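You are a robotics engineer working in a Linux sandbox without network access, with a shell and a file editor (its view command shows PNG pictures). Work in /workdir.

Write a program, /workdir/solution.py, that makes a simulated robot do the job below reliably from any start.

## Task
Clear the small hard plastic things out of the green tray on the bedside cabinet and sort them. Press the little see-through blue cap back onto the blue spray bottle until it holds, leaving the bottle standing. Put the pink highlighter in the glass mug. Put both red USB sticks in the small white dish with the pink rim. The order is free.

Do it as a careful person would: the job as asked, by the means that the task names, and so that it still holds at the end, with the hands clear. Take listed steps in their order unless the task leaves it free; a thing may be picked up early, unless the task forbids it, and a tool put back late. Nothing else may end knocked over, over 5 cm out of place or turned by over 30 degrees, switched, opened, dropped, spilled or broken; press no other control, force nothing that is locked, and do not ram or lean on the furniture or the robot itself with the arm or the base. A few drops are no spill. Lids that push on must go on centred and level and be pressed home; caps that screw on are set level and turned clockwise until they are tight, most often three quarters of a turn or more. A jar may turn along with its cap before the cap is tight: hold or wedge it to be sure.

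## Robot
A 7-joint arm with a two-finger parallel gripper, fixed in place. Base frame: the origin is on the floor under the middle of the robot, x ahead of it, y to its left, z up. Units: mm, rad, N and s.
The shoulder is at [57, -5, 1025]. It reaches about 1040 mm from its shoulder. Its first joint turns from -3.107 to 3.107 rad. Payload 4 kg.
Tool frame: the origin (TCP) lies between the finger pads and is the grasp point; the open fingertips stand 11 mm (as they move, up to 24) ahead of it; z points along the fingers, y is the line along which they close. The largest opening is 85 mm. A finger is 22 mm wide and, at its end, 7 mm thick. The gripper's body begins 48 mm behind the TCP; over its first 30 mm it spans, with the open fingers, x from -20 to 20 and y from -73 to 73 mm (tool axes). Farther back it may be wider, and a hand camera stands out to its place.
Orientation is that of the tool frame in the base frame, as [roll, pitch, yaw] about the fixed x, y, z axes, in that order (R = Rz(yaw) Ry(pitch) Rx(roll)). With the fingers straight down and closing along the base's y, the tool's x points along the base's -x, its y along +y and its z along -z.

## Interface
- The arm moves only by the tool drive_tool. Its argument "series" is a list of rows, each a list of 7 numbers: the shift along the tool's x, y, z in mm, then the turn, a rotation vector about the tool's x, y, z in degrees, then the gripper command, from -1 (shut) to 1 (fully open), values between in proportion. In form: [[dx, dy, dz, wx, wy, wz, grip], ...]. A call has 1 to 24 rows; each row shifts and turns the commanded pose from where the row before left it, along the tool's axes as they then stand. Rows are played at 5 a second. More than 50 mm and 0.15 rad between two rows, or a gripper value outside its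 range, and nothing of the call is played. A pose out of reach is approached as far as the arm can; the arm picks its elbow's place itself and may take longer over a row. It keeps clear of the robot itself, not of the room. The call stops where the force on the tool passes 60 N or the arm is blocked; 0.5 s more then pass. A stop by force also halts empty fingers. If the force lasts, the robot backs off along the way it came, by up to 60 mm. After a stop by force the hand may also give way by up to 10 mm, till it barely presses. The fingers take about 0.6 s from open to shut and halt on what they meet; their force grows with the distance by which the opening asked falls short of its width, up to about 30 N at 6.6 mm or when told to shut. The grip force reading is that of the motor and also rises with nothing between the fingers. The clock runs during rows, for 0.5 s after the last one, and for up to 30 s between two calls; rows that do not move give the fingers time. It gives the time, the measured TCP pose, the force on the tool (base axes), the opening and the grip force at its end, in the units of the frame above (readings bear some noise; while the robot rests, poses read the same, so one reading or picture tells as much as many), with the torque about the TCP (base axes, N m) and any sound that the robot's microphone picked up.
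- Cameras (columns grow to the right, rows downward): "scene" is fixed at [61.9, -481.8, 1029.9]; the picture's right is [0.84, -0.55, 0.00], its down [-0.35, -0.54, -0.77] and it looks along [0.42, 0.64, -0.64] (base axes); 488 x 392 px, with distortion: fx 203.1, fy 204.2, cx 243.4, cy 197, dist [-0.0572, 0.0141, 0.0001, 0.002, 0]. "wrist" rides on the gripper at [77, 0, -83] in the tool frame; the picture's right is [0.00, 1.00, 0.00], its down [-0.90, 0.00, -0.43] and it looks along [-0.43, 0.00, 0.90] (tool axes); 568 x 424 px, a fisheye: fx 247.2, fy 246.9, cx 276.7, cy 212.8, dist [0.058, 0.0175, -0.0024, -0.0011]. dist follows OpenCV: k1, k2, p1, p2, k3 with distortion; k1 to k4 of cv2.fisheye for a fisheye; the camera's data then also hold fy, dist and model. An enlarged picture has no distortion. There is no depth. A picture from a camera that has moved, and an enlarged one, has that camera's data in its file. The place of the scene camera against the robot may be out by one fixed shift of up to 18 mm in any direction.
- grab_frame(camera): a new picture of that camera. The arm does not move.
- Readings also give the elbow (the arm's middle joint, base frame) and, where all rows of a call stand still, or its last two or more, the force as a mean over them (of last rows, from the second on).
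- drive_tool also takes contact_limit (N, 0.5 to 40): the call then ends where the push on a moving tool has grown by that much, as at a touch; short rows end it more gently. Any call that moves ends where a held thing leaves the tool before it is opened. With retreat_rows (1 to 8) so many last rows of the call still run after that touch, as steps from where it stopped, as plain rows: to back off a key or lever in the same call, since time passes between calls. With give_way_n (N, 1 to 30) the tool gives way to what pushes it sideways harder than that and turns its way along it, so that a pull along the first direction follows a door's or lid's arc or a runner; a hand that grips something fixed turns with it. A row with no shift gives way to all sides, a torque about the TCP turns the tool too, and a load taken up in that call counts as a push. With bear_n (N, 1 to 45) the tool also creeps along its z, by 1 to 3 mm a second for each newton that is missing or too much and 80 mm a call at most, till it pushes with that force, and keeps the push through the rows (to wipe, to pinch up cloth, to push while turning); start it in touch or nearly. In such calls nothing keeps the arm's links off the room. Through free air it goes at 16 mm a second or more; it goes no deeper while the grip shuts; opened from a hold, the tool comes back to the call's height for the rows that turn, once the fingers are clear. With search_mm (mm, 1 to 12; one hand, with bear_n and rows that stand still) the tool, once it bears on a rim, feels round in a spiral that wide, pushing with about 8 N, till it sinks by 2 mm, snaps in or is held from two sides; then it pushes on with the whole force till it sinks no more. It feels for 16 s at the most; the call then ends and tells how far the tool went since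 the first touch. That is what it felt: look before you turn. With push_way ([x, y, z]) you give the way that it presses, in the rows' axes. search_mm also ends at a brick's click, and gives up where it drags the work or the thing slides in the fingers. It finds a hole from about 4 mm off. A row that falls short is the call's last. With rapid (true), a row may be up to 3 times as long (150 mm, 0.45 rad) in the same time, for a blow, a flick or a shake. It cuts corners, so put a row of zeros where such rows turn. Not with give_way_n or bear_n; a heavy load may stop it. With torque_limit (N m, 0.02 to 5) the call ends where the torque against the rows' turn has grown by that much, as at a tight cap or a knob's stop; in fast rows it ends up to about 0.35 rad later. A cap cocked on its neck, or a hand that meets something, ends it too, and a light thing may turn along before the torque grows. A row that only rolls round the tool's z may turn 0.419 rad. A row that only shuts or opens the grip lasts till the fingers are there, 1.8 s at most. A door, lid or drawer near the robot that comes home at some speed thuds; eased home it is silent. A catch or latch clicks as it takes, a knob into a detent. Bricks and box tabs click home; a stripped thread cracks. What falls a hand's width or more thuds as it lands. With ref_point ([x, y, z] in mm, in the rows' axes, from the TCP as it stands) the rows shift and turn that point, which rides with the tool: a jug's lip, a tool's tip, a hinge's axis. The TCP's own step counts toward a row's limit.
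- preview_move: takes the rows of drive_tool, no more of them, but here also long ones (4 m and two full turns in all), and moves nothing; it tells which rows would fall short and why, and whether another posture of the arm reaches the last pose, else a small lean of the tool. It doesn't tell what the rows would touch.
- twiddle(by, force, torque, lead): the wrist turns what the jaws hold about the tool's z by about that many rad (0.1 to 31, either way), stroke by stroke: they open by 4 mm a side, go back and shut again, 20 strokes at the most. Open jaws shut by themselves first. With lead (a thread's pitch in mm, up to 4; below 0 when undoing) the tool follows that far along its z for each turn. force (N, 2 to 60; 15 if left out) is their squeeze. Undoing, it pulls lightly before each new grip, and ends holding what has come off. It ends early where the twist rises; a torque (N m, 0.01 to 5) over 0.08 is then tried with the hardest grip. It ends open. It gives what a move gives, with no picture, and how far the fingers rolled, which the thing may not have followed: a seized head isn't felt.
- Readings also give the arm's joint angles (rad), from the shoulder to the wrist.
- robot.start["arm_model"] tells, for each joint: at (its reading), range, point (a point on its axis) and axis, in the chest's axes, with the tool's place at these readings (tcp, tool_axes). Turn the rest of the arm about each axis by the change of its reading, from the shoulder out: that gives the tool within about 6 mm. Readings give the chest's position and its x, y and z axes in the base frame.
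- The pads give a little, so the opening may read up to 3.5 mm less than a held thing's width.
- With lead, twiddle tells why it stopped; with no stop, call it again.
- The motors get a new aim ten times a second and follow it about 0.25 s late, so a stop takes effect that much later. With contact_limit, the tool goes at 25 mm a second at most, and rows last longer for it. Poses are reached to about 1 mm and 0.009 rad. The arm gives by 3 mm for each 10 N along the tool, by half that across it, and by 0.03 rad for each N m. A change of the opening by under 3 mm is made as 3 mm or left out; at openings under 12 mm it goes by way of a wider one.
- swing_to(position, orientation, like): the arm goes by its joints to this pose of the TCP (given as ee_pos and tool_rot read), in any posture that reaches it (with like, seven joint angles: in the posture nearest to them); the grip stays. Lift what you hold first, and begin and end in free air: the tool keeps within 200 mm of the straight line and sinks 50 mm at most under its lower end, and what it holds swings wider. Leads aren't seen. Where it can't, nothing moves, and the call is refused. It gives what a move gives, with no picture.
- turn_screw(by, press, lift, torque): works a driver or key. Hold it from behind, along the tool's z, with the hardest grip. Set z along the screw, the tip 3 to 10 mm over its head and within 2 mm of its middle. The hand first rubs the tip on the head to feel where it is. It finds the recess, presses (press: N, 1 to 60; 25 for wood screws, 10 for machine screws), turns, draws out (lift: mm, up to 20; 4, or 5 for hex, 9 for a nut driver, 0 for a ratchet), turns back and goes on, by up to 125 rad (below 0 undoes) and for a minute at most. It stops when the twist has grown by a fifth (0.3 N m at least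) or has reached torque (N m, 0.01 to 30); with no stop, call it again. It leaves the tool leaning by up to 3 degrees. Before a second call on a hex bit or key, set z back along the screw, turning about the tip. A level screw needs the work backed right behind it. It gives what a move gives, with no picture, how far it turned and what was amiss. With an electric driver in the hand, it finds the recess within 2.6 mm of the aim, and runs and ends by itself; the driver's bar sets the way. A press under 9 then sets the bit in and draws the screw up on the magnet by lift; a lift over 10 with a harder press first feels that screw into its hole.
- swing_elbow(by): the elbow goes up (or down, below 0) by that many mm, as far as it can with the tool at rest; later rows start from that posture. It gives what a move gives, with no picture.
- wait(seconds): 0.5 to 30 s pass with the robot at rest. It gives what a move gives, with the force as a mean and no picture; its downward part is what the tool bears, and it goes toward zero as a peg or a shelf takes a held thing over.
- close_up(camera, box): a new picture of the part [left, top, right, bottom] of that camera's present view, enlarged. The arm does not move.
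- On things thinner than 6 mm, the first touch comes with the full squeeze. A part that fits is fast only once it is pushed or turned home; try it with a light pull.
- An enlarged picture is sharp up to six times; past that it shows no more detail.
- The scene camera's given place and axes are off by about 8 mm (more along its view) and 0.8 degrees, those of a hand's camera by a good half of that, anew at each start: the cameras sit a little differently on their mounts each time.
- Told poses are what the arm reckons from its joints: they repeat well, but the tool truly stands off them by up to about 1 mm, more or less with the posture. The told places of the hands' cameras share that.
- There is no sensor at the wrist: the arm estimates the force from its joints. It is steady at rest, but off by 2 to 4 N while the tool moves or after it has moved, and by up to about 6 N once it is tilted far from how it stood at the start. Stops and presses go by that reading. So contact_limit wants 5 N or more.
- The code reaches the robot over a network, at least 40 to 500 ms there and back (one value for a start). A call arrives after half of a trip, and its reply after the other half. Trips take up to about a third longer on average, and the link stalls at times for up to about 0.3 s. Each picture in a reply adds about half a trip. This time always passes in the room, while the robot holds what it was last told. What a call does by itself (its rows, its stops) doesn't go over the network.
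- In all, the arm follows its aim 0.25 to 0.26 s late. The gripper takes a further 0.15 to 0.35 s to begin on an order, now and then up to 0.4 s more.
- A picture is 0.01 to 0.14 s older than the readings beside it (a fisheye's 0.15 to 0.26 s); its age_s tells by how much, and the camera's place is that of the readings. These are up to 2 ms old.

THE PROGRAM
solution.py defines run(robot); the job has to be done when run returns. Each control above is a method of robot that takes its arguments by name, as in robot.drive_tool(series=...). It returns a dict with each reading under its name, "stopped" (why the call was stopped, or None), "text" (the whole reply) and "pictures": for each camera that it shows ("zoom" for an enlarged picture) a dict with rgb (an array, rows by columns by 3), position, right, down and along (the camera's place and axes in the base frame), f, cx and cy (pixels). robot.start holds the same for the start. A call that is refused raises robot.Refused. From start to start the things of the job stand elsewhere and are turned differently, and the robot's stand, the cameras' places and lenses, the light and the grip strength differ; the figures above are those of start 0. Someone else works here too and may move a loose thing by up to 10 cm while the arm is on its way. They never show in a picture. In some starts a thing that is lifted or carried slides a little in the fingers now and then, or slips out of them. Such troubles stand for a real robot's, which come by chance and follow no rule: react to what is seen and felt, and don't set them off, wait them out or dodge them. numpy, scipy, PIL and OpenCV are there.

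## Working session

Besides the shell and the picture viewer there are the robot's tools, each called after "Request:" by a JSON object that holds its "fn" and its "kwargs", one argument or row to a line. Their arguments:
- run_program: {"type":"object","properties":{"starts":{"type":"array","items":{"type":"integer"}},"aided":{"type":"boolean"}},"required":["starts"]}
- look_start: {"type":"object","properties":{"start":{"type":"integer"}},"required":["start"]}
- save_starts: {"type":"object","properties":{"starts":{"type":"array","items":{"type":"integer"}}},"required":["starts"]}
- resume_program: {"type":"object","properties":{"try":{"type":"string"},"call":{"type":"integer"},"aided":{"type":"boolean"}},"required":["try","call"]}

Start 0 reads:
clock: 0.0
ee_pos: [510.1, -319.5, 775.0]
tool_rot: [3.142, 0.0, -3.14]
wrist_force: [0.0, 0.0, 0.0]
torque: [0.0, 0.0, 0.0]
gripper_width: 85.1
gripper_force: 0.0
joint angles: [-0.501, 0.869, 0.213, 1.454, -0.216, 0.84, -2.356]
elbow: [340.0, -158.9, 1294.9]
chest position: [0.0, -0.1, 1024.8]
chest axes: [[1.0, 0.0004, 0.0], [-0.0004, 1.0, 0.0], [0.0, 0.0, 1.0]]
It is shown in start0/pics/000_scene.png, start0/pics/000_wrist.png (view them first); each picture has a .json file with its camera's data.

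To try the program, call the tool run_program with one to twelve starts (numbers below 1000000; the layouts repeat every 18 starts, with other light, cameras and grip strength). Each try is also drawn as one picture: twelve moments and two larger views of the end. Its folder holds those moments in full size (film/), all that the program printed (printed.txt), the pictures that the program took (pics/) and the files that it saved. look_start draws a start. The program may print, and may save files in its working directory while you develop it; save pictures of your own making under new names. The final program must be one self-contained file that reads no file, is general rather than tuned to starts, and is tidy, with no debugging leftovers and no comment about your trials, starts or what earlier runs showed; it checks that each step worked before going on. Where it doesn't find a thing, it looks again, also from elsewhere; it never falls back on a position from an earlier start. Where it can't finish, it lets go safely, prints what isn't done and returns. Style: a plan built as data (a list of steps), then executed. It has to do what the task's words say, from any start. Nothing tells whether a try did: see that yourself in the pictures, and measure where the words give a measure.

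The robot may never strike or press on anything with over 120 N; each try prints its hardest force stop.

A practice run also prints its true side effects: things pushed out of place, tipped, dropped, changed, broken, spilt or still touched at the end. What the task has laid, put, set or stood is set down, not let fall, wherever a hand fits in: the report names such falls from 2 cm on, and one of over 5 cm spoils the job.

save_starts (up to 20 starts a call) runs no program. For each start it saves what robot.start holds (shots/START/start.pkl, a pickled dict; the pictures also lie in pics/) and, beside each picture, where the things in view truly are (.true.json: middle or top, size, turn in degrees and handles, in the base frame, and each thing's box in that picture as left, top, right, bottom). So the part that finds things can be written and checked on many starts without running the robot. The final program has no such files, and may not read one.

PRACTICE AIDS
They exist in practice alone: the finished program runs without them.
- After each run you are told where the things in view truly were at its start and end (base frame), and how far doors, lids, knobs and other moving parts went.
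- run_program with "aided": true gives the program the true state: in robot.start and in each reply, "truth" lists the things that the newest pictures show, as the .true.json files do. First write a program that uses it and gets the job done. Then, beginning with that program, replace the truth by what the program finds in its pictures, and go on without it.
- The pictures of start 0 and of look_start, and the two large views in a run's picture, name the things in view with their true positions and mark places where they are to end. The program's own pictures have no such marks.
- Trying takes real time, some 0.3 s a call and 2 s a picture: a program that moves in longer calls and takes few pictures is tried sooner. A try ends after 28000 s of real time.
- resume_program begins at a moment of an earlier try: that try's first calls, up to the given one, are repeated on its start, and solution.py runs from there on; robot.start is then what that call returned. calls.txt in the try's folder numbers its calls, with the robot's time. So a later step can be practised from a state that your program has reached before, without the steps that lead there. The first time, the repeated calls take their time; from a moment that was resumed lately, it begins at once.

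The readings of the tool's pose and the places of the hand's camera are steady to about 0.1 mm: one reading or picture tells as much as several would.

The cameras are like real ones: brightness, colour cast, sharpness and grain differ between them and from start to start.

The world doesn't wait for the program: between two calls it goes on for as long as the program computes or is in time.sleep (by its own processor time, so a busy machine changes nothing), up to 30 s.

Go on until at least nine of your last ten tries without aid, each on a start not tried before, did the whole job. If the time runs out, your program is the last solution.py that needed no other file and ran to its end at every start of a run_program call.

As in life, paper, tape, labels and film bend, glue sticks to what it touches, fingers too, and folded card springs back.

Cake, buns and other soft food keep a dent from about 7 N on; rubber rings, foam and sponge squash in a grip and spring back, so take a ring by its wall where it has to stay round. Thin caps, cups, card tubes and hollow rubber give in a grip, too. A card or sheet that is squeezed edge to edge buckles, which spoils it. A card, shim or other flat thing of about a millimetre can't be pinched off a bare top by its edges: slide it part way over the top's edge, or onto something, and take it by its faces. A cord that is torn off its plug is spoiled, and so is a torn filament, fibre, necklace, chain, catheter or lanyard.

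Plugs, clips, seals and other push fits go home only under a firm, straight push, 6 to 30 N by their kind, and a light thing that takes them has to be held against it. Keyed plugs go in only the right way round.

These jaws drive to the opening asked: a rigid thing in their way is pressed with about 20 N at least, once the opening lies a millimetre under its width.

```bash
cd /workdir; ls -laR . | head -50; cat start0/pics/*.json; nproc; python3 -c "import cv2, scipy, numpy, PIL; print(cv2.__version__, scipy.__version__, numpy.__version__, PIL.__version__)"; pip list 2>/dev/null
```

```text
.:
total 16
drwxr-xr-x  4 agent agent 4096 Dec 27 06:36 .
drwxr-xr-x 22 root  root  4096 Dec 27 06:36 ..
drwxr-xr-x  2 agent agent 4096 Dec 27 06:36 pics
drwxr-xr-x  3 agent agent 4096 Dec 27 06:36 start0

./pics:
total 8
drwxr-xr-x 2 agent agent 4096 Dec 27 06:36 .
drwxr-xr-x 4 agent agent 4096 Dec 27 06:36 ..

./start0:
total 12
drwxr-xr-x 3 agent agent 4096 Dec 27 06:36 .
drwxr-xr-x 4 agent agent 4096 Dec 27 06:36 ..
drwxr-xr-x 2 agent agent 4096 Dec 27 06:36 pics

./start0/pics:
total 548
drwxr-xr-x 2 agent agent   4096 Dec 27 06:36 .
drwxr-xr-x 3 agent agent   4096 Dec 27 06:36 ..
-rw-r--r-- 1 agent agent    272 Jan  1  1970 000_scene.json
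-rw-r--r-- 1 agent agent 229701 Jan  1  1970 000_scene.png
-rw-r--r-- 1 agent agent    270 Jan  1  1970 000_wrist.json
-rw-r--r-- 1 agent agent 307740 Jan  1  1970 000_wrist.png
{"position": [61.9, -481.8, 1029.9], "right": [0.8363, -0.5482, 0.0], "down": [-0.353, -0.5385, -0.7651], "along": [0.4195, 0.6399, -0.6439], "f": 203.1, "cx": 243.4, "cy": 197.0, "fy": 204.2, "dist": [-0.0572, 0.0141, 0.0001, 0.002, 0], "model": "radial", "age_s": 0.101}{"position": [433.2, -319.8, 858.4], "right": [-0.0048, 1.0, -0.0004], "down": [0.9029, 0.0045, 0.4299], "along": [0.4299, 0.0017, -0.9029], "f": 247.2, "cx": 276.7, "cy": 212.8, "fy": 246.9, "dist": [0.058, 0.0175, -0.0024, -0.0011], "model": "fisheye", "age_s": 0.201}2
4.12.0 1.16.1 2.3.5 12.3.0
```

View /workdir/start0/pics/000_scene.png

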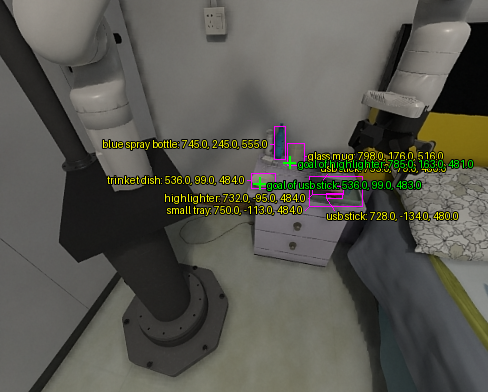

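View /workdir/start0/pics/000_wrist.png

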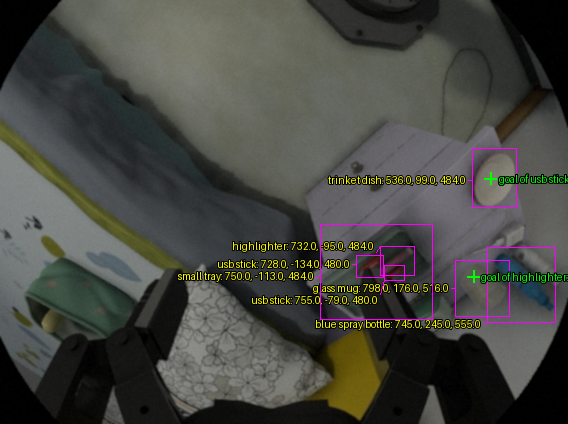

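Request:
{"fn": "save_starts", "kwargs": {
  "starts": [0,1,2,3,4,5,6,7,8,9,10,11,12,13,14,15,16,17]
}}

```text
shots/0: start.pkl, pics/000_scene.true.json, pics/000_wrist.true.json
shots/1: start.pkl, pics/000_scene.true.json, pics/000_wrist.true.json
shots/2: start.pkl, pics/000_scene.true.json, pics/000_wrist.true.json
shots/3: start.pkl, pics/000_scene.true.json, pics/000_wrist.true.json
shots/4: start.pkl, pics/000_scene.true.json, pics/000_wrist.true.json
shots/5: start.pkl, pics/000_scene.true.json, pics/000_wrist.true.json
shots/6: start.pkl, pics/000_scene.true.json, pics/000_wrist.true.json
shots/7: start.pkl, pics/000_scene.true.json, pics/000_wrist.true.json
shots/8: start.pkl, pics/000_scene.true.json, pics/000_wrist.true.json
shots/9: start.pkl, pics/000_scene.true.json, pics/000_wrist.true.json
shots/10: start.pkl, pics/000_scene.true.json, pics/000_wrist.true.json
shots/11: start.pkl, pics/000_scene.true.json, pics/000_wrist.true.json
shots/12: start.pkl, pics/000_scene.true.json, pics/000_wrist.true.json
shots/13: start.pkl, pics/000_scene.true.json, pics/000_wrist.true.json
shots/14: start.pkl, pics/000_scene.true.json, pics/000_wrist.true.json
shots/15: start.pkl, pics/000_scene.true.json, pics/000_wrist.true.json
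shots/16: start.pkl, pics/000_scene.true.json, pics/000_wrist.true.json
shots/17: start.pkl, pics/000_scene.true.json, pics/000_wrist.true.json
```

```bash
cd /workdir; ls shots/0 shots/0/pics; cat shots/0/pics/000_scene.true.json; echo; cat shots/0/pics/000_wrist.true.json; python3 -c "
import pickle
d=pickle.load(open('shots/0/start.pkl','rb'))
for k,v in d.items():
    if k=='pictures':
        for c,p in v.items(): print(c,{a:(b if a!='rgb' else b.shape) for a,b in p.items()})
    else: print(k,':',v)
"
```

```text
shots/0:
pics
start.pkl

shots/0/pics:
000_scene.json
000_scene.png
000_scene.true.json
000_wrist.json
000_wrist.png
000_wrist.true.json
{"time_s": 0.0, "things": [{"name": "blue spray bottle", "centre": [745.0, 245.0, 555.0], "size": [41.0, 41.0, 167.0], "yaw": 55.0, "tilt": 0, "foot_top_z": [472.0, 639.0], "box": [274, 126, 285, 159]}, {"name": "highlighter", "centre": [732.0, -95.0, 484.0], "size": [122.0, 17.0, 17.0], "yaw": -45.0, "tilt": 0, "foot_top_z": [476.0, 493.0], "box": [312, 186, 343, 194]}, {"name": "glass mug", "centre": [798.0, 176.0, 516.0], "size": [115.0, 76.0, 88.0], "yaw": 45.0, "tilt": 0, "foot_top_z": [472.0, 560.0], "handles": [[834.0, 212.0, 522.0]], "box": [287, 143, 304, 165]}, {"name": "usb stick", "centre": [728.0, -134.0, 480.0], "size": [58.0, 18.0, 9.0], "yaw": -45.0, "tilt": 0, "foot_top_z": [476.0, 485.0], "box": [326, 193, 342, 198]}, {"name": "trinket dish", "centre": [536.0, 99.0, 484.0], "size": [110.0, 110.0, 24.0], "yaw": -11.0, "tilt": 0, "foot_top_z": [472.0, 496.0], "box": [251, 173, 275, 188]}, {"name": "usb stick", "centre": [755.0, -79.0, 480.0], "size": [58.0, 18.0, 9.0], "yaw": -45.0, "tilt": 0, "foot_top_z": [476.0, 485.0], "box": [320, 184, 335, 188]}, {"name": "small tray", "centre": [750.0, -113.0, 484.0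], "size": [200.0, 140.0, 25.0], "yaw": -45.0, "tilt": 0, "foot_top_z": [472.0, 497.0], "box": [309, 176, 362, 206]}]}
{"time_s": 0.0, "things": [{"name": "blue spray bottle", "centre": [745.0, 245.0, 555.0], "size": [41.0, 41.0, 167.0], "yaw": 55.0, "tilt": 0, "foot_top_z": [472.0, 639.0], "box": [487, 247, 555, 322]}, {"name": "highlighter", "centre": [732.0, -95.0, 484.0], "size": [122.0, 17.0, 17.0], "yaw": -45.0, "tilt": 0, "foot_top_z": [476.0, 493.0], "box": [380, 246, 414, 275]}, {"name": "glass mug", "centre": [798.0, 176.0, 516.0], "size": [115.0, 76.0, 88.0], "yaw": 45.0, "tilt": 0, "foot_top_z": [472.0, 560.0], "handles": [[834.0, 212.0, 522.0]], "box": [455, 260, 509, 316]}, {"name": "usb stick", "centre": [728.0, -134.0, 480.0], "size": [58.0, 18.0, 9.0], "yaw": -45.0, "tilt": 0, "foot_top_z": [476.0, 485.0], "box": [356, 255, 383, 277]}, {"name": "trinket dish", "centre": [536.0, 99.0, 484.0], "size": [110.0, 110.0, 24.0], "yaw": -11.0, "tilt": 0, "foot_top_z": [472.0, 496.0], "box": [472, 148, 516, 207]}, {"name": "usb stick", "centre": [755.0, -79.0, 480.0], "size": [58.0, 18.0, 9.0], "yaw": -45.0, "tilt": 0, "foot_top_z": [476.0, 485.0], "box": [384, 265, 404, 280]}, {"name": "small tray", "centre": [750.0, -113.0, 484.0], "size": [200.0, 140.0, 25.0], "yaw": -45.0, "tilt": 0, "foot_top_z": [472.0, 497.0], "box": [320, 224, 432, 319]}]}stopped : None
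text : clock: 0.0
ee_pos: [510.1, -319.5, 775.0]
tool_rot: [3.142, 0.0, -3.14]
wrist_force: [0.0, 0.0, 0.0]
torque: [0.0, 0.0, 0.0]
gripper_width: 85.1
gripper_force: 0.0
joint angles: [-0.501, 0.869, 0.213, 1.454, -0.216, 0.84, -2.356]
elbow: [340.0, -158.9, 1294.9]
chest position: [0.0, -0.1, 1024.8]
chest axes: [[1.0, 0.0004, 0.0], [-0.0004, 1.0, 0.0], [0.0, 0.0, 1.0]]
clock : 0.0
ee_pos : [510.1, -319.5, 775.0]
tool_rot : [3.142, 0.0, -3.14]
wrist_force : [0.0, 0.0, 0.0]
torque : [0.0, 0.0, 0.0]
gripper_width : 85.1
gripper_force : 0.0
joint angles : [-0.501, 0.869, 0.213, 1.454, -0.216, 0.84, -2.356]
elbow : [340.0, -158.9, 1294.9]
chest position : [0.0, -0.1, 1024.8]
chest axes : [[1.0, 0.0004, 0.0], [-0.0004, 1.0, 0.0], [0.0, 0.0, 1.0]]
scene {'position': array([  61.9, -481.8, 1029.9]), 'right': array([ 0.8363, -0.5482,  0.    ]), 'down': array([-0.353 , -0.5385, -0.7651]), 'along': array([ 0.4195,  0.6399, -0.6439]), 'f': 203.1, 'cx': 243.4, 'cy': 197.0, 'fy': 204.2, 'dist': array([-0.0572,  0.0141,  0.0001,  0.002 ,  0.    ]), 'model': 'radial', 'age_s': 0.101, 'rgb': (392, 488, 3)}
wrist {'position': array([ 433.2, -319.8,  858.4]), 'right': array([-4.8e-03,  1.0e+00, -4.0e-04]), 'down': array([0.9029, 0.0045, 0.4299]), 'along': array([ 0.4299,  0.0017, -0.9029]), 'f': 247.2, 'cx': 276.7, 'cy': 212.8, 'fy': 246.9, 'dist': array([ 0.058 ,  0.0175, -0.0024, -0.0011]), 'model': 'fisheye', 'age_s': 0.201, 'rgb': (424, 568, 3)}
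arm_model : {'at': [-0.50004, 0.86952, 0.21223, 1.45456, -0.21712, 0.84003, -2.35532], 'range': [[-3.05433, 3.05433], [-2.19911, 2.19911], [-3.05433, 3.05433], [0.03491, 2.53073], [-3.05433, 3.05433], [-2.04204, 2.04204], [-3.05433, 3.05433]], 'point': [[60.0, 0.0, -128.4], [57.4, -4.7, 0.0], [195.4, -87.4, 135.7], [340.2, -159.4, 270.4], [453.8, -264.1, 130.4], [509.8, -319.7, 59.7], [509.9, -319.7, -107.7]], 'axis': [[0.0, 0.0, 1.0], [0.4795, 0.8775, 0.0], [-0.6705, 0.3664, -0.6452], [0.588, 0.7927, -0.1609], [-0.5272, 0.5264, 0.6671], [0.7064, 0.7079, -0.0004], [-0.0001, 0.0006, 1.0]], 'slides': [False, False, False, False, False, False, False], 'tcp': [509.9, -319.8, -249.8], 'tool_axes': [[-1.0, -0.0019, -0.0001], [-0.0019, 1.0, -0.0006], [0.0001, -0.0006, -1.0]]}
```

```bash
cd /workdir; python3 -c "
import pickle,json
for s in range(18):
    d=pickle.load(open(f'shots/{s}/start.pkl','rb'))
    print('==',s,d['ee_pos'],d['tool_rot'],d['chest position'],d['pictures']['scene']['position'], d['joint angles'])
    seen={}
    for c in ('scene','wrist'):
        for t in json.load(open(f'shots/{s}/pics/000_{c}.true.json'))['things']:
            seen.setdefault((t['name'],tuple(t['centre'])),[t,[]])[1].append(c[0])
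    for k in sorted(seen):
        t,c=seen[k]
        print('   ',t['name'],t['centre'],t['size'],t['yaw'],t['tilt'],t['foot_top_z'],t.get('handles',''),''.join(c))
"
```

```text
== 0 [510.1, -319.5, 775.0] [3.142, 0.0, -3.14] [0.0, -0.1, 1024.8] [  61.9 -481.8 1029.9] [-0.501, 0.869, 0.213, 1.454, -0.216, 0.84, -2.356]
    blue spray bottle [745.0, 245.0, 555.0] [41.0, 41.0, 167.0] 55.0 0 [472.0, 639.0]  sw
    glass mug [798.0, 176.0, 516.0] [115.0, 76.0, 88.0] 45.0 0 [472.0, 560.0] [[834.0, 212.0, 522.0]] sw
    highlighter [732.0, -95.0, 484.0] [122.0, 17.0, 17.0] -45.0 0 [476.0, 493.0]  sw
    small tray [750.0, -113.0, 484.0] [200.0, 140.0, 25.0] -45.0 0 [472.0, 497.0]  sw
    trinket dish [536.0, 99.0, 484.0] [110.0, 110.0, 24.0] -11.0 0 [472.0, 496.0]  sw
    usb stick [728.0, -134.0, 480.0] [58.0, 18.0, 9.0] -45.0 0 [476.0, 485.0]  sw
    usb stick [755.0, -79.0, 480.0] [58.0, 18.0, 9.0] -45.0 0 [476.0, 485.0]  sw
== 1 [441.3, 52.7, 826.5] [3.142, 0.0, -3.14] [-0.1, -0.1, 1025.0] [ 235.9 -480.3 1195.2] [-0.44, 0.681, -0.84, 2.0, 0.723, 0.787, 2.313]
    bedside charger [629.0, 203.0, 485.0] [40.0, 27.0, 72.0] -155.0 90 [472.0, 499.0]  swTraceback (most recent call last):
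  File "<string>", line 12, in <module>
    print('   ',t['name'],t['centre'],t['size'],t['yaw'],t['tilt'],t['foot_top_z'],t.get('handles',''),''.join(c))
                                      ~^^^^^^^^
KeyError: 'size'
```

```bash
cd /workdir; python3 -c "
import cv2,numpy as np
for c in ('scene','wrist'):
  for h in range(2):
    ims=[cv2.imread(f'shots/{s}/pics/000_{c}.png') for s in range(9*h,9*h+9)]
    ims=[cv2.resize(i,(ims[0].shape[1],ims[0].shape[0])) for i in ims]
    cv2.imwrite(f'/tmp/m_{c}{h}.png',np.vstack([np.hstack(ims[3*r:3*r+3]) for r in range(3)]))
"
```

```text
(no output)
```

View /tmp/m_scene0.png

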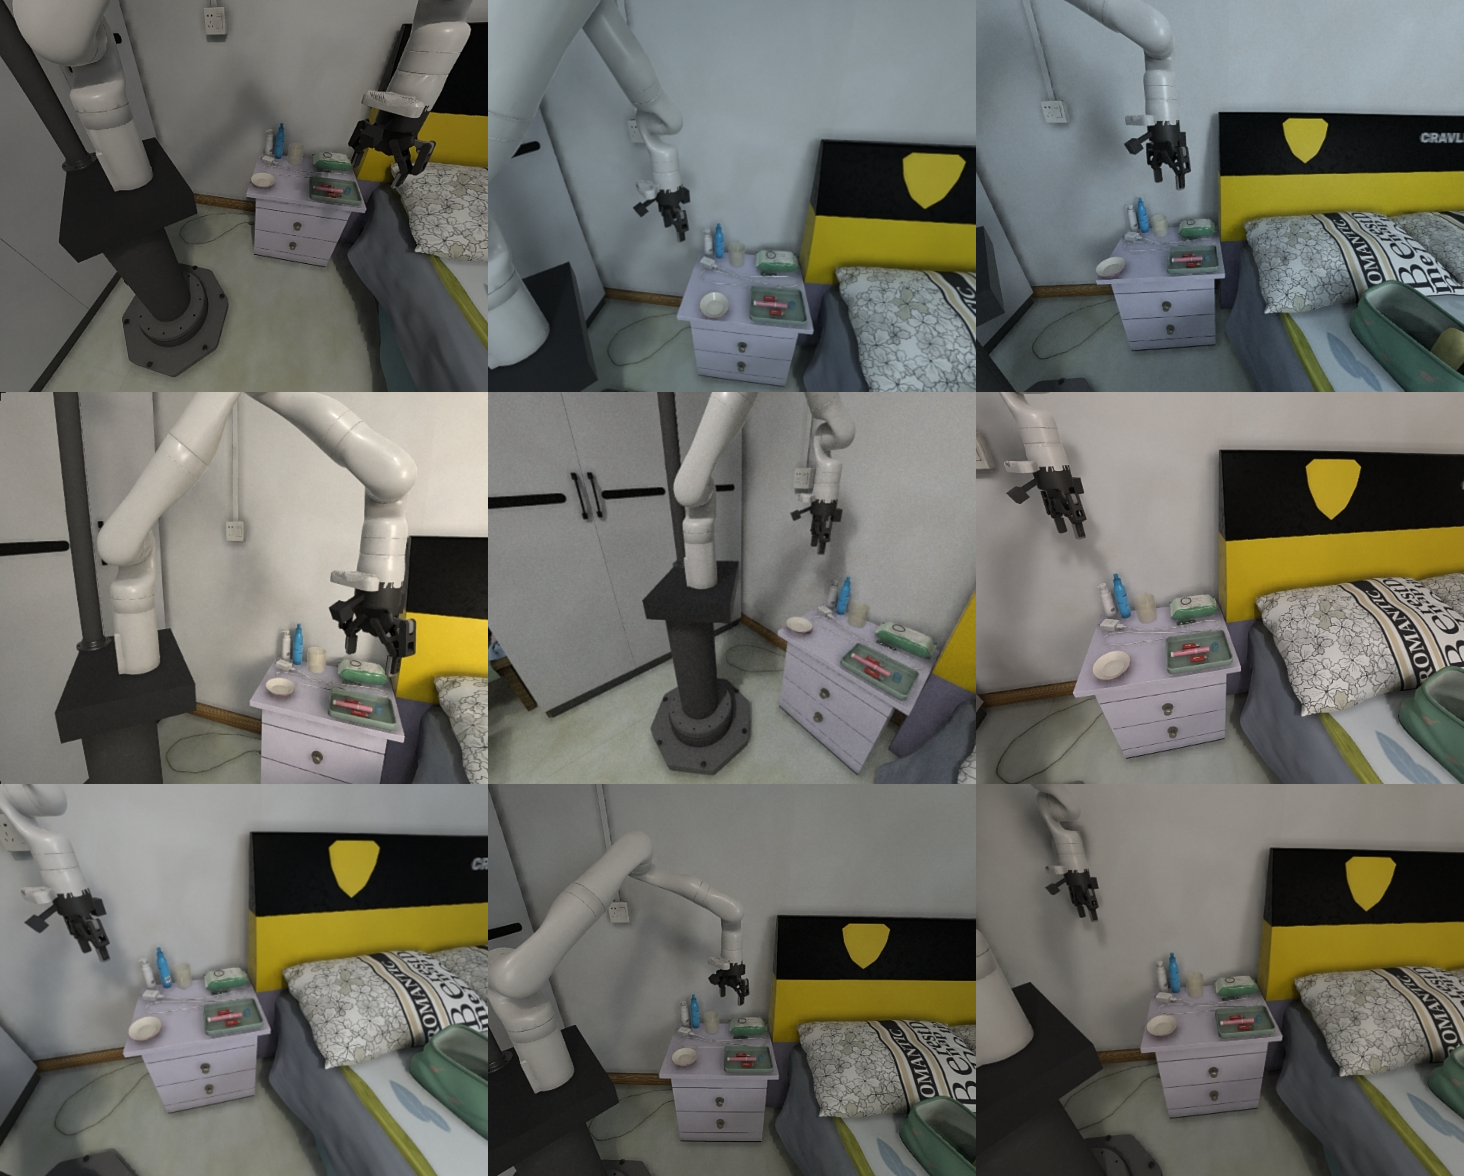

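View /tmp/m_wrist0.png

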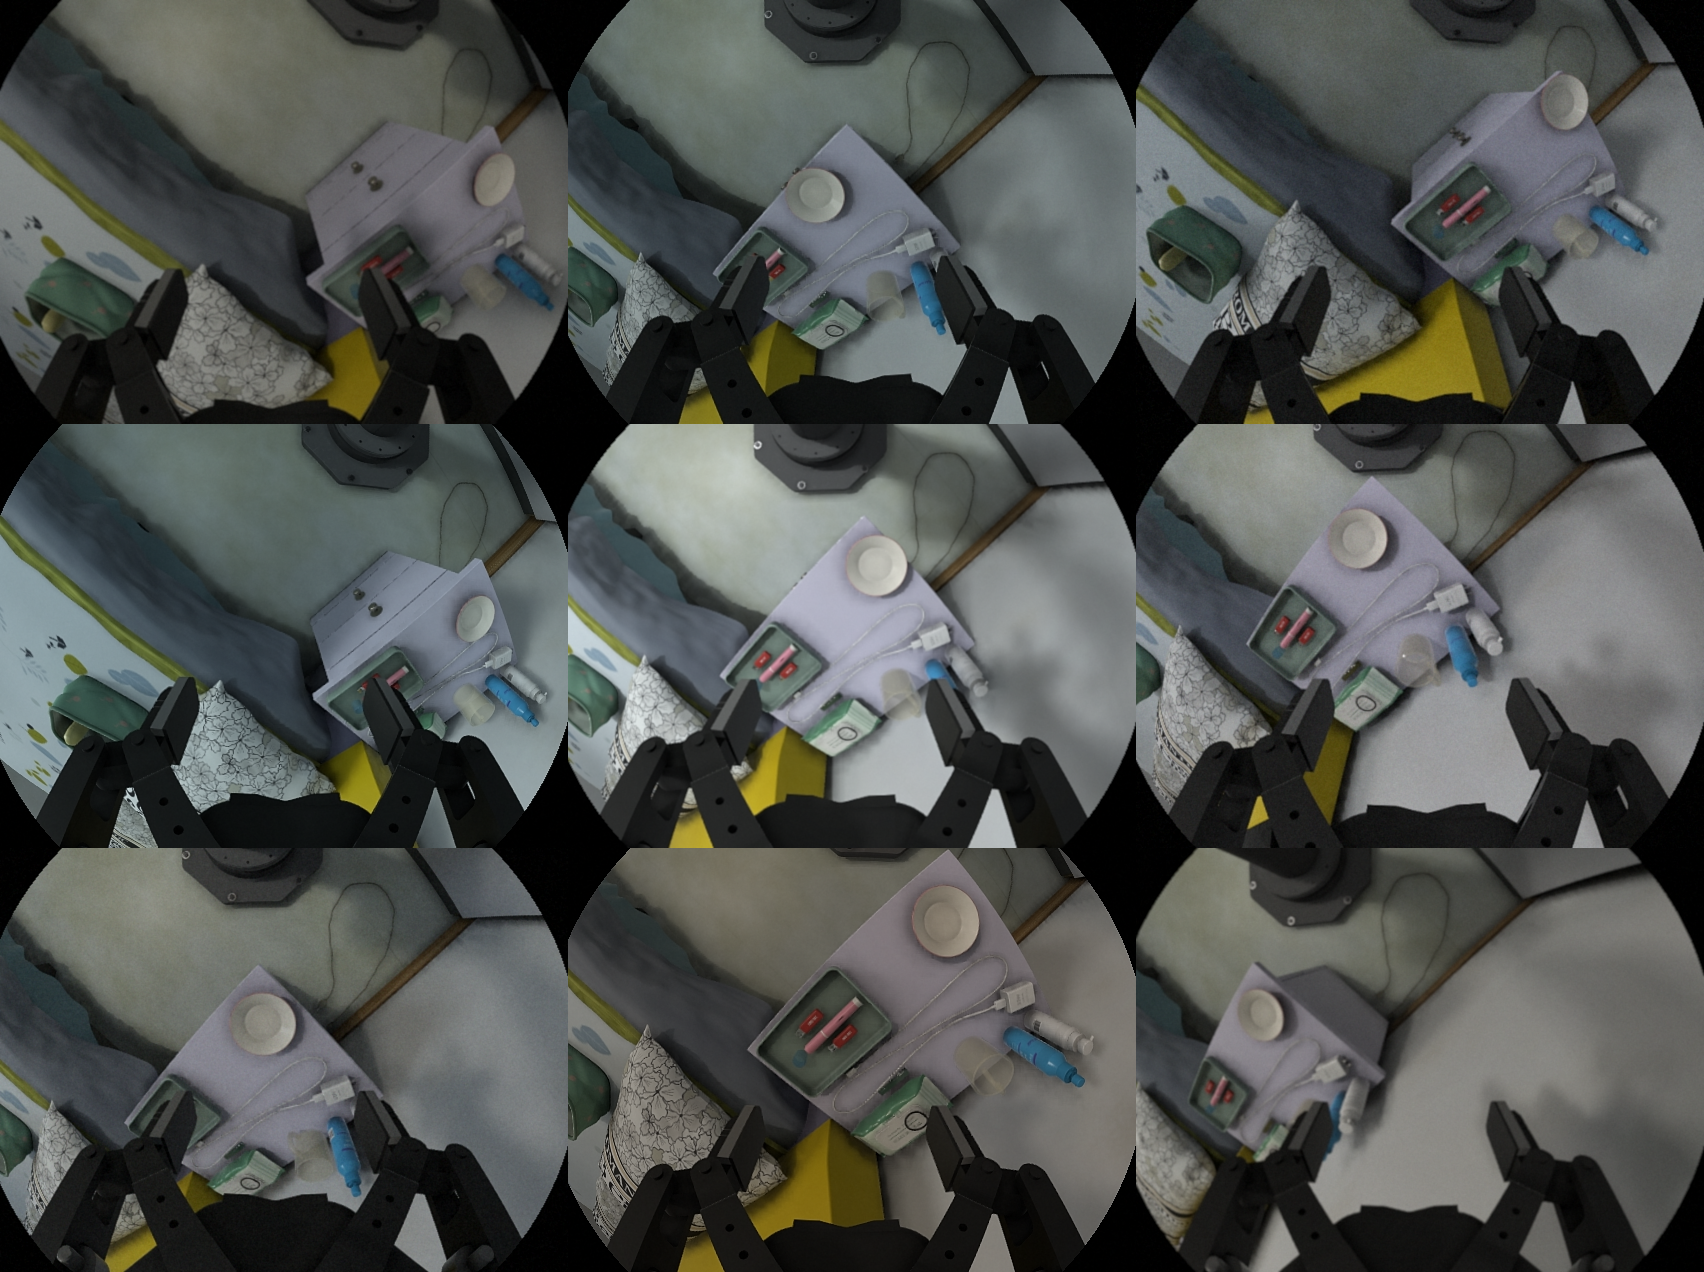

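```bash
cd /workdir; python3 -c "
import pickle,json
for s in range(18):
    d=pickle.load(open(f'shots/{s}/start.pkl','rb'))
    print('==',s,d['ee_pos'],d['tool_rot'],d['chest position'],d['pictures']['scene']['position'], d['joint angles'])
    seen={}
    for c in ('scene','wrist'):
        for t in json.load(open(f'shots/{s}/pics/000_{c}.true.json'))['things']:
            seen.setdefault((t['name'],tuple(t.get('centre',[]))),[t,[]])[1].append(c[0])
    for k in sorted(seen):
        t,c=seen[k]
        if 'size' in t:
            if t['name'] in ('bedside charger',) and s>2: continue
            print('   ',t['name'],[int(x) for x in t['centre']],[int(x) for x in t['size']],t['yaw'],t['tilt'],t['foot_top_z'],t.get('handles',''),''.join(c))
        elif s<3: print('   ',t)
"
```

```text
== 0 [510.1, -319.5, 775.0] [3.142, 0.0, -3.14] [0.0, -0.1, 1024.8] [  61.9 -481.8 1029.9] [-0.501, 0.869, 0.213, 1.454, -0.216, 0.84, -2.356]
    blue spray bottle [745, 245, 555] [41, 41, 167] 55.0 0 [472.0, 639.0]  sw
    glass mug [798, 176, 516] [115, 76, 88] 45.0 0 [472.0, 560.0] [[834.0, 212.0, 522.0]] sw
    highlighter [732, -95, 484] [122, 17, 17] -45.0 0 [476.0, 493.0]  sw
    small tray [750, -113, 484] [200, 140, 25] -45.0 0 [472.0, 497.0]  sw
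    trinket dish [536, 99, 484] [110, 110, 24] -11.0 0 [472.0, 496.0]  sw
    usb stick [728, -134, 480] [58, 18, 9] -45.0 0 [476.0, 485.0]  sw
    usb stick [755, -79, 480] [58, 18, 9] -45.0 0 [476.0, 485.0]  sw
== 1 [441.3, 52.7, 826.5] [3.142, 0.0, -3.14] [-0.1, -0.1, 1025.0] [ 235.9 -480.3 1195.2] [-0.44, 0.681, -0.84, 2.0, 0.723, 0.787, 2.313]
    bedside charger [629, 203, 485] [40, 27, 72] -155.0 90 [472.0, 499.0]  sw
    {'name': 'bedside charging cable', 'centre': [717.0, 19.0, 474.0], 'corners': [[879.0, -113.0, 474.0], [595.0, 172.0, 474.0], [568.0, 146.0, 474.0], [860.0, -132.0, 474.0]], 'top_z': 486.0, 'box': [212, 267, 311, 287]}
    bedside wide usb plug [648, 162, 486] [15, 8, 38] -155.0 90 [482.0, 489.0]  sw
    blue spray bottle [710, 210, 555] [41, 41, 167] 55.0 0 [472.0, 639.0]  sw
    {'name': 'blue spray button', 'centre': [710.0, 210.0, 650.0], 'moves': 'slides', 'axis': [0.0, 0.0, -1.0], 'now': -0.0, 'shut_open': [0.0, 5.0]}
    glass mug [763, 141, 516] [115, 76, 88] 45.0 0 [472.0, 560.0] [[798.0, 176.0, 522.0]] sw
    highlighter [697, -131, 484] [122, 17, 17] -45.0 0 [476.0, 493.0]  sw
    {'name': 'lotion pump', 'centre': [673.0, 250.0, 613.0], 'moves': 'slides', 'axis': [0.0, 0.0, -1.0], 'now': -0.0, 'shut_open': [0.0, 6.0], 'box': [215, 228, 222, 234]}
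    lotion pump bottle [674, 250, 537] [39, 39, 129] -115.0 0 [472.0, 601.0]  sw
    trinket dish [529, -10, 484] [110, 110, 24] -138.0 0 [472.0, 496.0]  sw
    usb stick [693, -169, 480] [58, 18, 9] -45.0 0 [476.0, 485.0]  sw
    usb stick [720, -114, 480] [58, 18, 9] -45.0 0 [476.0, 485.0]  sw
== 2 [532.6, -204.5, 869.5] [-3.142, 0.0, -3.14] [-0.0, 0.2, 1024.7] [ 240.1 -632.9 1037.5] [-0.072, 0.702, 0.571, 1.536, -0.421, 1.028, -2.386]
    blue spray bottle [674, 245, 555] [41, 41, 167] 55.0 0 [472.0, 639.0]  sw
    glass mug [727, 176, 516] [115, 76, 88] 45.0 0 [472.0, 560.0] [[763.0, 212.0, 522.0]] sw
    highlighter [661, -95, 484] [122, 17, 17] -45.0 0 [476.0, 493.0]  sw
    small tray [679, -113, 484] [200, 140, 25] -45.0 0 [472.0, 497.0]  sw
    spray cap [718, -152, 489] [24, 24, 26] -45.0 0 [476.0, 502.0]  sw
    trinket dish [432, 86, 484] [110, 110, 24] -50.0 0 [472.0, 496.0]  sw
    usb stick [658, -134, 480] [58, 18, 9] -45.0 0 [476.0, 485.0]  sw
    usb stick [685, -79, 480] [58, 18, 9] -45.0 0 [476.0, 485.0]  sw
== 3 [452.3, -301.0, 821.3] [3.141, 0.0, 3.141] [-0.0, 0.1, 1024.9] [  61.1 -624.5 1042.1] [-0.524, 0.695, 0.213, 1.653, -0.187, 0.815, -2.325]
    blue spray bottle [710, 280, 555] [41, 41, 167] 55.0 0 [472.0, 639.0]  sw
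    glass mug [763, 211, 516] [115, 76, 88] 45.0 0 [472.0, 560.0] [[798.0, 247.0, 522.0]] sw
    highlighter [697, -60, 484] [122, 17, 17] -45.0 0 [476.0, 493.0]  sw
    trinket dish [528, 124, 484] [110, 110, 24] 157.0 0 [472.0, 496.0]  sw
    usb stick [693, -99, 480] [58, 18, 9] -45.0 0 [476.0, 485.0]  sw
    usb stick [720, -44, 480] [58, 18, 9] -45.0 0 [476.0, 485.0]  sw
== 4 [429.6, 85.8, 841.8] [-3.142, 0.0, -3.142] [-0.1, -0.1, 1024.8] [ 217.5 -624.6 1035.5] [-0.195, 0.543, -0.583, 2.009, 0.449, 0.716, 2.475]
    bedside wide usb plug [577, 233, 486] [15, 8, 38] -155.0 90 [482.0, 489.0]  sw
    blue spray bottle [639, 280, 555] [41, 41, 167] 55.0 0 [472.0, 639.0]  sw
    glass mug [692, 211, 516] [115, 76, 88] 45.0 0 [472.0, 560.0] [[728.0, 247.0, 522.0]] sw
    highlighter [626, -60, 484] [122, 17, 17] -45.0 0 [476.0, 493.0]  sw
    lotion pump bottle [603, 321, 537] [39, 39, 129] -115.0 0 [472.0, 601.0]  sw
    trinket dish [421, 141, 484] [110, 110, 24] 148.0 0 [472.0, 496.0]  sw
    usb stick [622, -99, 480] [58, 18, 9] -45.0 0 [476.0, 485.0]  sw
    usb stick [649, -44, 480] [58, 18, 9] -45.0 0 [476.0, 485.0]  sw
== 5 [500.2, 127.6, 863.7] [-3.142, -0.002, -3.14] [-0.0, 0.1, 1024.8] [ 240.4 -486.4 1033.7] [-0.115, 0.649, -0.611, 1.719, 0.45, 0.92, 2.464]
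    bedside wide usb plug [577, 162, 486] [15, 8, 38] -155.0 90 [482.0, 489.0]  sw
    blue spray bottle [639, 210, 555] [41, 41, 167] 55.0 0 [472.0, 639.0]  sw
    glass mug [692, 141, 516] [115, 76, 88] 45.0 0 [472.0, 560.0] [[728.0, 176.0, 522.0]] sw
    highlighter [626, -131, 484] [122, 17, 17] -45.0 0 [476.0, 493.0]  sw
    lotion pump bottle [603, 250, 537] [39, 39, 129] -115.0 0 [472.0, 601.0]  sw
    trinket dish [448, 24, 484] [110, 110, 24] -94.0 0 [472.0, 496.0]  sw
    usb stick [622, -169, 480] [58, 18, 9] -45.0 0 [476.0, 485.0]  sw
    usb stick [649, -114, 480] [58, 18, 9] -45.0 0 [476.0, 485.0]  sw
== 6 [454.0, 76.8, 789.6] [-3.142, 0.0, -3.14] [-0.0, 0.2, 1024.8] [ 239.8 -487.4 1032.6] [-0.19, 0.693, -0.548, 1.981, 0.599, 0.632, 2.391]
    bedside wide usb plug [648, 162, 486] [15, 8, 38] -155.0 90 [482.0, 489.0]  sw
    blue spray bottle [724, 207, 555] [41, 41, 167] -131.0 0 [472.0, 639.0]  sw
    glass mug [762, 141, 516] [115, 76, 88] -135.0 0 [472.0, 560.0] [[726.0, 106.0, 522.0]] sw
    highlighter [697, -131, 484] [122, 17, 17] -45.0 0 [476.0, 493.0]  sw
    lotion pump bottle [674, 250, 537] [39, 39, 129] -115.0 0 [472.0, 601.0]  sw
    trinket dish [500, 56, 484] [110, 110, 24] -143.0 0 [472.0, 496.0]  sw
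    usb stick [693, -169, 480] [58, 18, 9] -45.0 0 [476.0, 485.0]  sw
    usb stick [720, -114, 480] [58, 18, 9] -45.0 0 [476.0, 485.0]  sw
== 7 [618.8, -74.0, 784.6] [3.142, 0.0, 3.141] [0.2, 0.1, 1024.8] [  68.2 -631.4 1196.6] [0.286, 0.995, 0.815, 1.415, -0.771, 1.066, -2.463]
    bedside phone plug [751, -62, 475] [12, 6, 34] 45.0 90 [472.0, 478.0]  sw
    blue spray bottle [675, 245, 555] [41, 41, 167] 55.0 0 [472.0, 639.0]  sw
    glass mug [727, 176, 516] [115, 76, 88] 45.0 0 [472.0, 560.0] [[763.0, 211.0, 522.0]] sw
    highlighter [661, -95, 484] [122, 17, 17] -45.0 0 [476.0, 493.0]  sw
    nail clipper [772, 16, 476] [70, 13, 8] -42.0 0 [472.0, 480.0]  sw
    small tray [679, -113, 484] [200, 140, 25] -45.0 0 [472.0, 497.0]  sw
    spray cap [718, -152, 489] [24, 24, 26] -45.0 0 [476.0, 502.0]  sw
    trinket dish [489, 76, 484] [110, 110, 24] 111.0 0 [472.0, 496.0]  sw
    usb stick [658, -134, 480] [58, 18, 9] -45.0 0 [476.0, 485.0]  sw
    usb stick [684, -79, 480] [58, 18, 9] -45.0 0 [476.0, 485.0]  sw
    wet wipes pack [844, 35, 499] [186, 98, 54] -43.0 0 [472.0, 526.0]  sw
== 8 [409.7, 357.2, 835.0] [-3.142, 0.0, -3.14] [-0.1, -0.1, 1024.7] [  69.7 -485.1 1034. ] [0.759, 0.681, -0.052, 1.614, 0.044, 0.848, 2.313]
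    bedside wide usb plug [577, 162, 486] [15, 8, 38] -155.0 90 [482.0, 489.0]  sw
    blue spray bottle [639, 209, 555] [41, 41, 167] 55.0 0 [472.0, 639.0]  sw
    glass mug [692, 140, 516] [115, 76, 88] 45.0 0 [472.0, 560.0] [[728.0, 176.0, 522.0]] sw
    highlighter [626, -131, 484] [122, 17, 17] -45.0 0 [476.0, 493.0]  sw
    lotion pump bottle [603, 250, 537] [39, 39, 129] -115.0 0 [472.0, 601.0]  sw
    trinket dish [437, 59, 484] [110, 110, 24] -9.0 0 [472.0, 496.0]  sw
    usb stick [622, -170, 480] [58, 18, 9] -45.0 0 [476.0, 485.0]  sw
    usb stick [649, -115, 480] [58, 18, 9] -45.0 0 [476.0, 485.0]  sw
== 9 [375.1, -213.0, 791.9] [-3.142, 0.0, -3.14] [0.1, 0.1, 1025.0] [ 399.2 -623.1 1039.6] [-0.466, 0.578, 0.182, 2.07, -0.202, 0.51, -2.344]
    blue spray bottle [556, 168, 555] [41, 41, 167] -44.0 0 [472.0, 639.0]  sw
    glass mug [798, 176, 516] [115, 76, 88] 45.0 0 [472.0, 560.0] [[834.0, 212.0, 522.0]] sw
    highlighter [732, -95, 484] [122, 17, 17] -45.0 0 [476.0, 493.0]  sw
    trinket dish [593, 7, 484] [110, 110, 24] -153.0 0 [472.0, 496.0]  sw
    usb stick [728, -134, 480] [58, 18, 9] -45.0 0 [476.0, 485.0]  sw
    usb stick [755, -79, 480] [58, 18, 9] -45.0 0 [476.0, 485.0]  sw
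== 10 [444.5, -235.6, 859.6] [3.141, 0.0, -3.14] [0.1, 0.1, 1024.8] [  69.7 -636.1 1193.1] [-0.312, 0.565, 0.353, 1.777, -0.25, 0.845, -2.358]
    blue spray bottle [639, 210, 555] [41, 41, 167] 55.0 0 [472.0, 639.0]  sw
    glass mug [685, 120, 516] [115, 76, 88] 135.0 0 [472.0, 560.0] [[650.0, 155.0, 522.0]] sw
    highlighter [626, -131, 484] [122, 17, 17] -45.0 0 [476.0, 493.0]  sw
    small tray [644, -148, 484] [200, 140, 25] -45.0 0 [472.0, 497.0]  sw
    spray cap [682, -187, 489] [24, 24, 26] -45.0 0 [476.0, 502.0]  sw
    trinket dish [465, 14, 484] [110, 110, 24] 32.0 0 [472.0, 496.0]  sw
    usb stick [622, -169, 480] [58, 18, 9] -45.0 0 [476.0, 485.0]  sw
    usb stick [649, -114, 480] [58, 18, 9] -45.0 0 [476.0, 485.0]  sw
== 11 [591.3, -178.9, 825.0] [-3.141, 0.0, 3.141] [0.0, 0.0, 1024.9] [ 241.7 -492.3 1191.3] [0.038, 0.885, 0.691, 1.398, -0.597, 1.072, -2.382]
    bedside phone plug [786, -27, 475] [12, 6, 34] 45.0 90 [472.0, 478.0]  sw
    blue spray bottle [710, 280, 555] [41, 41, 167] 55.0 0 [472.0, 639.0]  sw
    glass mug [763, 211, 516] [115, 76, 88] 45.0 0 [472.0, 560.0] [[798.0, 247.0, 522.0]] sw
    highlighter [697, -60, 484] [122, 17, 17] -45.0 0 [476.0, 493.0]  sw
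    small tray [714, -78, 484] [200, 140, 25] -45.0 0 [472.0, 497.0]  sw
    spray cap [753, -117, 489] [24, 24, 26] -45.0 0 [476.0, 502.0]  sw
    trinket dish [544, 49, 484] [110, 110, 24] 45.0 0 [472.0, 496.0]  sw
    usb stick [693, -99, 480] [58, 18, 9] -45.0 0 [476.0, 485.0]  sw
    usb stick [720, -44, 480] [58, 18, 9] -45.0 0 [476.0, 485.0]  sw
== 12 [388.3, 213.6, 838.3] [-3.142, 0.0, -3.142] [0.2, 0.0, 1024.7] [  60.4 -480.7 1190.1] [0.349, 0.517, -0.309, 1.981, 0.243, 0.679, 2.332]
    bedside wide usb plug [577, 233, 486] [15, 8, 38] -155.0 90 [482.0, 489.0]  sw
    blue spray bottle [639, 280, 555] [41, 41, 167] 55.0 0 [472.0, 639.0]  sw
    glass mug [692, 211, 516] [115, 76, 88] 45.0 0 [472.0, 560.0] [[728.0, 247.0, 522.0]] sw
    highlighter [626, -60, 484] [122, 17, 17] -45.0 0 [476.0, 493.0]  sw
    lotion pump bottle [603, 321, 537] [39, 39, 129] -115.0 0 [472.0, 601.0]  sw
    trinket dish [463, 98, 484] [110, 110, 24] -55.0 0 [472.0, 496.0]  sw
    usb stick [622, -99, 480] [58, 18, 9] -45.0 0 [476.0, 485.0]  sw
    usb stick [649, -44, 480] [58, 18, 9] -45.0 0 [476.0, 485.0]  sw
== 13 [438.1, 186.9, 827.6] [-3.14, 0.001, -3.136] [0.1, -0.1, 1024.8] [ 217.8 -626.5 1192.2] [0.229, 0.592, -0.328, 1.89, 0.284, 0.705, 2.423]
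    bedside wide usb plug [612, 268, 486] [15, 8, 38] -155.0 90 [482.0, 489.0]  sw
    blue spray bottle [674, 316, 555] [41, 41, 167] 55.0 0 [472.0, 639.0]  sw
    glass mug [727, 247, 516] [115, 76, 88] 45.0 0 [472.0, 560.0] [[763.0, 282.0, 522.0]] sw
    highlighter [661, -24, 484] [122, 17, 17] -45.0 0 [476.0, 493.0]  sw
    lotion pump bottle [638, 356, 537] [39, 39, 129] -115.0 0 [472.0, 601.0]  sw
    trinket dish [501, 135, 484] [110, 110, 24] 141.0 0 [472.0, 496.0]  sw
    usb stick [658, -63, 480] [58, 18, 9] -45.0 0 [476.0, 485.0]  sw
    usb stick [684, -8, 480] [58, 18, 9] -45.0 0 [476.0, 485.0]  sw
== 14 [344.4, 351.0, 826.8] [-3.142, 0.0, -3.14] [-0.0, 0.1, 1024.8] [ 217.2 -631.  1187.2] [0.871, 0.611, -0.023, 1.796, 0.019, 0.735, 2.239]
    bedside wide usb plug [612, 268, 486] [15, 8, 38] -155.0 90 [482.0, 489.0]  sw
    blue spray bottle [674, 316, 555] [41, 41, 167] 55.0 0 [472.0, 639.0]  sw
    glass mug [727, 247, 516] [115, 76, 88] 45.0 0 [472.0, 560.0] [[763.0, 282.0, 522.0]] sw
    highlighter [661, -24, 484] [122, 17, 17] -45.0 0 [476.0, 493.0]  sw
    lotion pump bottle [638, 356, 537] [39, 39, 129] -115.0 0 [472.0, 601.0]  sw
    trinket dish [490, 156, 484] [110, 110, 24] -37.0 0 [472.0, 496.0]  sw
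    usb stick [658, -63, 480] [58, 18, 9] -45.0 0 [476.0, 485.0]  sw
    usb stick [684, -8, 480] [58, 18, 9] -45.0 0 [476.0, 485.0]  sw
== 15 [472.8, -349.5, 779.5] [-3.141, 0.0, -3.141] [-0.1, -0.0, 1024.6] [  64.8 -494.8 1184.4] [-0.641, 0.84, 0.113, 1.496, -0.115, 0.813, -2.346]
    blue spray bottle [639, 280, 555] [41, 41, 167] 55.0 0 [472.0, 639.0]  sw
    glass mug [692, 211, 516] [115, 76, 88] 45.0 0 [472.0, 560.0] [[728.0, 247.0, 522.0]] sw
    highlighter [626, -60, 484] [122, 17, 17] -45.0 0 [476.0, 493.0]  sw
    small tray [643, -78, 484] [200, 140, 25] -45.0 0 [472.0, 497.0]  sw
    spray cap [682, -116, 489] [24, 24, 26] -45.0 0 [476.0, 502.0]  sw
    trinket dish [490, 87, 484] [110, 110, 24] -55.0 0 [472.0, 496.0]  sw
    usb stick [622, -99, 480] [58, 18, 9] -45.0 0 [476.0, 485.0]  sw
    usb stick [649, -44, 480] [58, 18, 9] -45.0 0 [476.0, 485.0]  sw
== 16 [483.4, 279.0, 818.9] [-3.141, 0.0, -3.14] [-0.1, 0.0, 1024.9] [  72.9 -636.2 1038.5] [0.429, 0.737, -0.244, 1.593, 0.222, 0.838, 2.381]
    bedside wide usb plug [577, 233, 486] [15, 8, 38] -155.0 90 [482.0, 489.0]  sw
    blue spray bottle [639, 280, 555] [41, 41, 167] 55.0 0 [472.0, 639.0]  sw
    glass mug [692, 211, 516] [115, 76, 88] 45.0 0 [472.0, 560.0] [[728.0, 247.0, 522.0]] sw
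    highlighter [626, -60, 484] [122, 17, 17] -45.0 0 [476.0, 493.0]  sw
    lotion pump bottle [603, 321, 537] [39, 39, 129] -115.0 0 [472.0, 601.0]  sw
    trinket dish [483, 60, 484] [110, 110, 24] -171.0 0 [472.0, 496.0]  sw
    usb stick [622, -99, 480] [58, 18, 9] -45.0 0 [476.0, 485.0]  sw
    usb stick [649, -44, 480] [58, 18, 9] -45.0 0 [476.0, 485.0]  sw
== 17 [518.1, 253.2, 787.3] [3.142, 0.0, -3.14] [-0.0, -0.1, 1024.8] [  74.1 -486.2 1041.9] [0.321, 0.826, -0.305, 1.55, 0.309, 0.815, 2.395]
    bedside wide usb plug [612, 198, 486] [15, 8, 38] -155.0 90 [482.0, 489.0]  sw
    blue spray bottle [674, 245, 555] [41, 41, 167] 55.0 0 [472.0, 639.0]  sw
    glass mug [735, 168, 516] [115, 76, 88] -44.0 0 [472.0, 560.0] [[772.0, 133.0, 522.0]] sw
    highlighter [661, -95, 484] [122, 17, 17] -45.0 0 [476.0, 493.0]  sw
    lotion pump bottle [638, 285, 537] [39, 39, 129] -115.0 0 [472.0, 601.0]  sw
    trinket dish [472, 94, 484] [110, 110, 24] -7.0 0 [472.0, 496.0]  sw
    usb stick [658, -134, 480] [58, 18, 9] -45.0 0 [476.0, 485.0]  sw
    usb stick [685, -79, 480] [58, 18, 9] -45.0 0 [476.0, 485.0]  sw
```

Request:
{"fn": "look_start", "kwargs": {
  "start": 7
}}

```text
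clock: 0.0
ee_pos: [618.8, -74.0, 784.6]
tool_rot: [3.142, 0.0, 3.141]
wrist_force: [0.0, 0.0, 0.0]
torque: [0.0, 0.0, 0.0]
gripper_width: 85.1
gripper_force: 0.1
joint angles: [0.286, 0.995, 0.815, 1.415, -0.771, 1.066, -2.463]
elbow: [403.1, 93.0, 1250.0]
chest position: [0.2, 0.1, 1024.8]
chest axes: [[1.0, 0.0, 0.0], [0.0, 1.0, 0.0], [0.0, 0.0, 1.0]]
pictures: runs/002_start7/pics/000_scene.png, runs/002_start7/pics/000_wrist.png
```

```bash
cd /workdir; cat shots/7/pics/000_wrist.true.json; echo; python3 -c "
import cv2
a=cv2.imread('shots/7/pics/000_wrist.png')
cv2.imwrite('/tmp/a.png',cv2.resize(a[0:330,160:540],None,fx=3.5,fy=3.5,interpolation=cv2.INTER_CUBIC))"
```

```text
{"time_s": 0.0, "things": [{"name": "blue spray bottle", "centre": [675.0, 245.0, 555.0], "size": [41.0, 41.0, 167.0], "yaw": 55.0, "tilt": 0, "foot_top_z": [472.0, 639.0], "box": [434, 178, 509, 238]}, {"name": "highlighter", "centre": [661.0, -95.0, 484.0], "size": [122.0, 17.0, 17.0], "yaw": -45.0, "tilt": 0, "foot_top_z": [476.0, 493.0], "box": [237, 149, 295, 206]}, {"name": "glass mug", "centre": [727.0, 176.0, 516.0], "size": [115.0, 76.0, 88.0], "yaw": 45.0, "tilt": 0, "foot_top_z": [472.0, 560.0], "handles": [[763.0, 211.0, 522.0]], "box": [384, 188, 446, 250]}, {"name": "usb stick", "centre": [658.0, -134.0, 480.0], "size": [58.0, 18.0, 9.0], "yaw": -45.0, "tilt": 0, "foot_top_z": [476.0, 485.0], "box": [227, 161, 257, 190]}, {"name": "trinket dish", "centre": [489.0, 76.0, 484.0], "size": [110.0, 110.0, 24.0], "yaw": 111.0, "tilt": 0, "foot_top_z": [472.0, 496.0], "box": [340, 33, 418, 114]}, {"name": "usb stick", "centre": [684.0, -79.0, 480.0], "size": [58.0, 18.0, 9.0], "yaw": -45.0, "tilt": 0, "foot_top_z": [476.0, 485.0], "box": [260, 177, 290, 204]}, {"name": "small tray", "centre":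 [679.0, -113.0, 484.0], "size": [200.0, 140.0, 25.0], "yaw": -45.0, "tilt": 0, "foot_top_z": [472.0, 497.0], "box": [189, 119, 324, 249]}, {"name": "spray cap", "centre": [718.0, -152.0, 489.0], "size": [24.0, 24.0, 26.0], "yaw": -45.0, "tilt": 0, "foot_top_z": [476.0, 502.0], "box": [224, 203, 240, 220]}, {"name": "bedside phone plug", "centre": [751.0, -62.0, 475.0], "size": [12.0, 6.0, 34.0], "yaw": 45.0, "tilt": 90, "foot_top_z": [472.0, 478.0], "box": [275, 218, 291, 231]}, {"name": "bedside charging cable", "centre": [682.0, 55.0, 474.0], "corners": [[843.0, -78.0, 474.0], [560.0, 207.0, 474.0], [533.0, 181.0, 474.0], [824.0, -97.0, 474.0]], "top_z": 486.0, "box": [265, 96, 445, 265]}, {"name": "hair tie", "centre": [822.0, 53.0, 532.0], "corners": [[842.0, 56.0, 532.0], [823.0, 75.0, 532.0], [800.0, 50.0, 532.0], [821.0, 33.0, 532.0]], "top_z": 532.0, "box": [336, 262, 361, 283]}, {"name": "blue spray button", "centre": [675.0, 245.0, 650.0], "moves": "slides", "axis": [0.0, 0.0, -1.0], "now": -0.0, "shut_open": [0.0, 5.0], "box": [503, 225, 517, 240]}, {"name": "clipper lever", "centre": [772.0, 16.0, 480.0], "moves": "turns", "axis": [-0.67, -0.74, 0.0], "pivot": [751.0, 34.0, 481.0], "now": -0.0, "shut_open": [0.0, 40.0], "box": [312, 223, 339, 247]}, {"name": "nail clipper", "centre": [772.0, 16.0, 476.0], "size": [70.0, 13.0, 8.0], "yaw": -42.0, "tilt": 0, "foot_top_z": [472.0, 480.0], "box": [310, 219, 342, 247]}, {"name": "wipes lid", "centre": [843.0, 34.0, 528.0], "handles": [[819.0, 8.0, 529.0]], "moves": "turns", "axis": [-0.73, 0.68, 0.0], "pivot": [865.0, 57.0, 528.0], "now": -0.0, "shut_open": [0.0, 150.0], "box": [308, 258, 361, 303]}, {"name": "wet wipes pack", "centre": [844.0, 35.0, 499.0], "size": [186.0, 98.0, 54.0], "yaw": -43.0, "tilt": 0, "foot_top_z":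 [472.0, 526.0], "box": [282, 225, 386, 311]}]}
```

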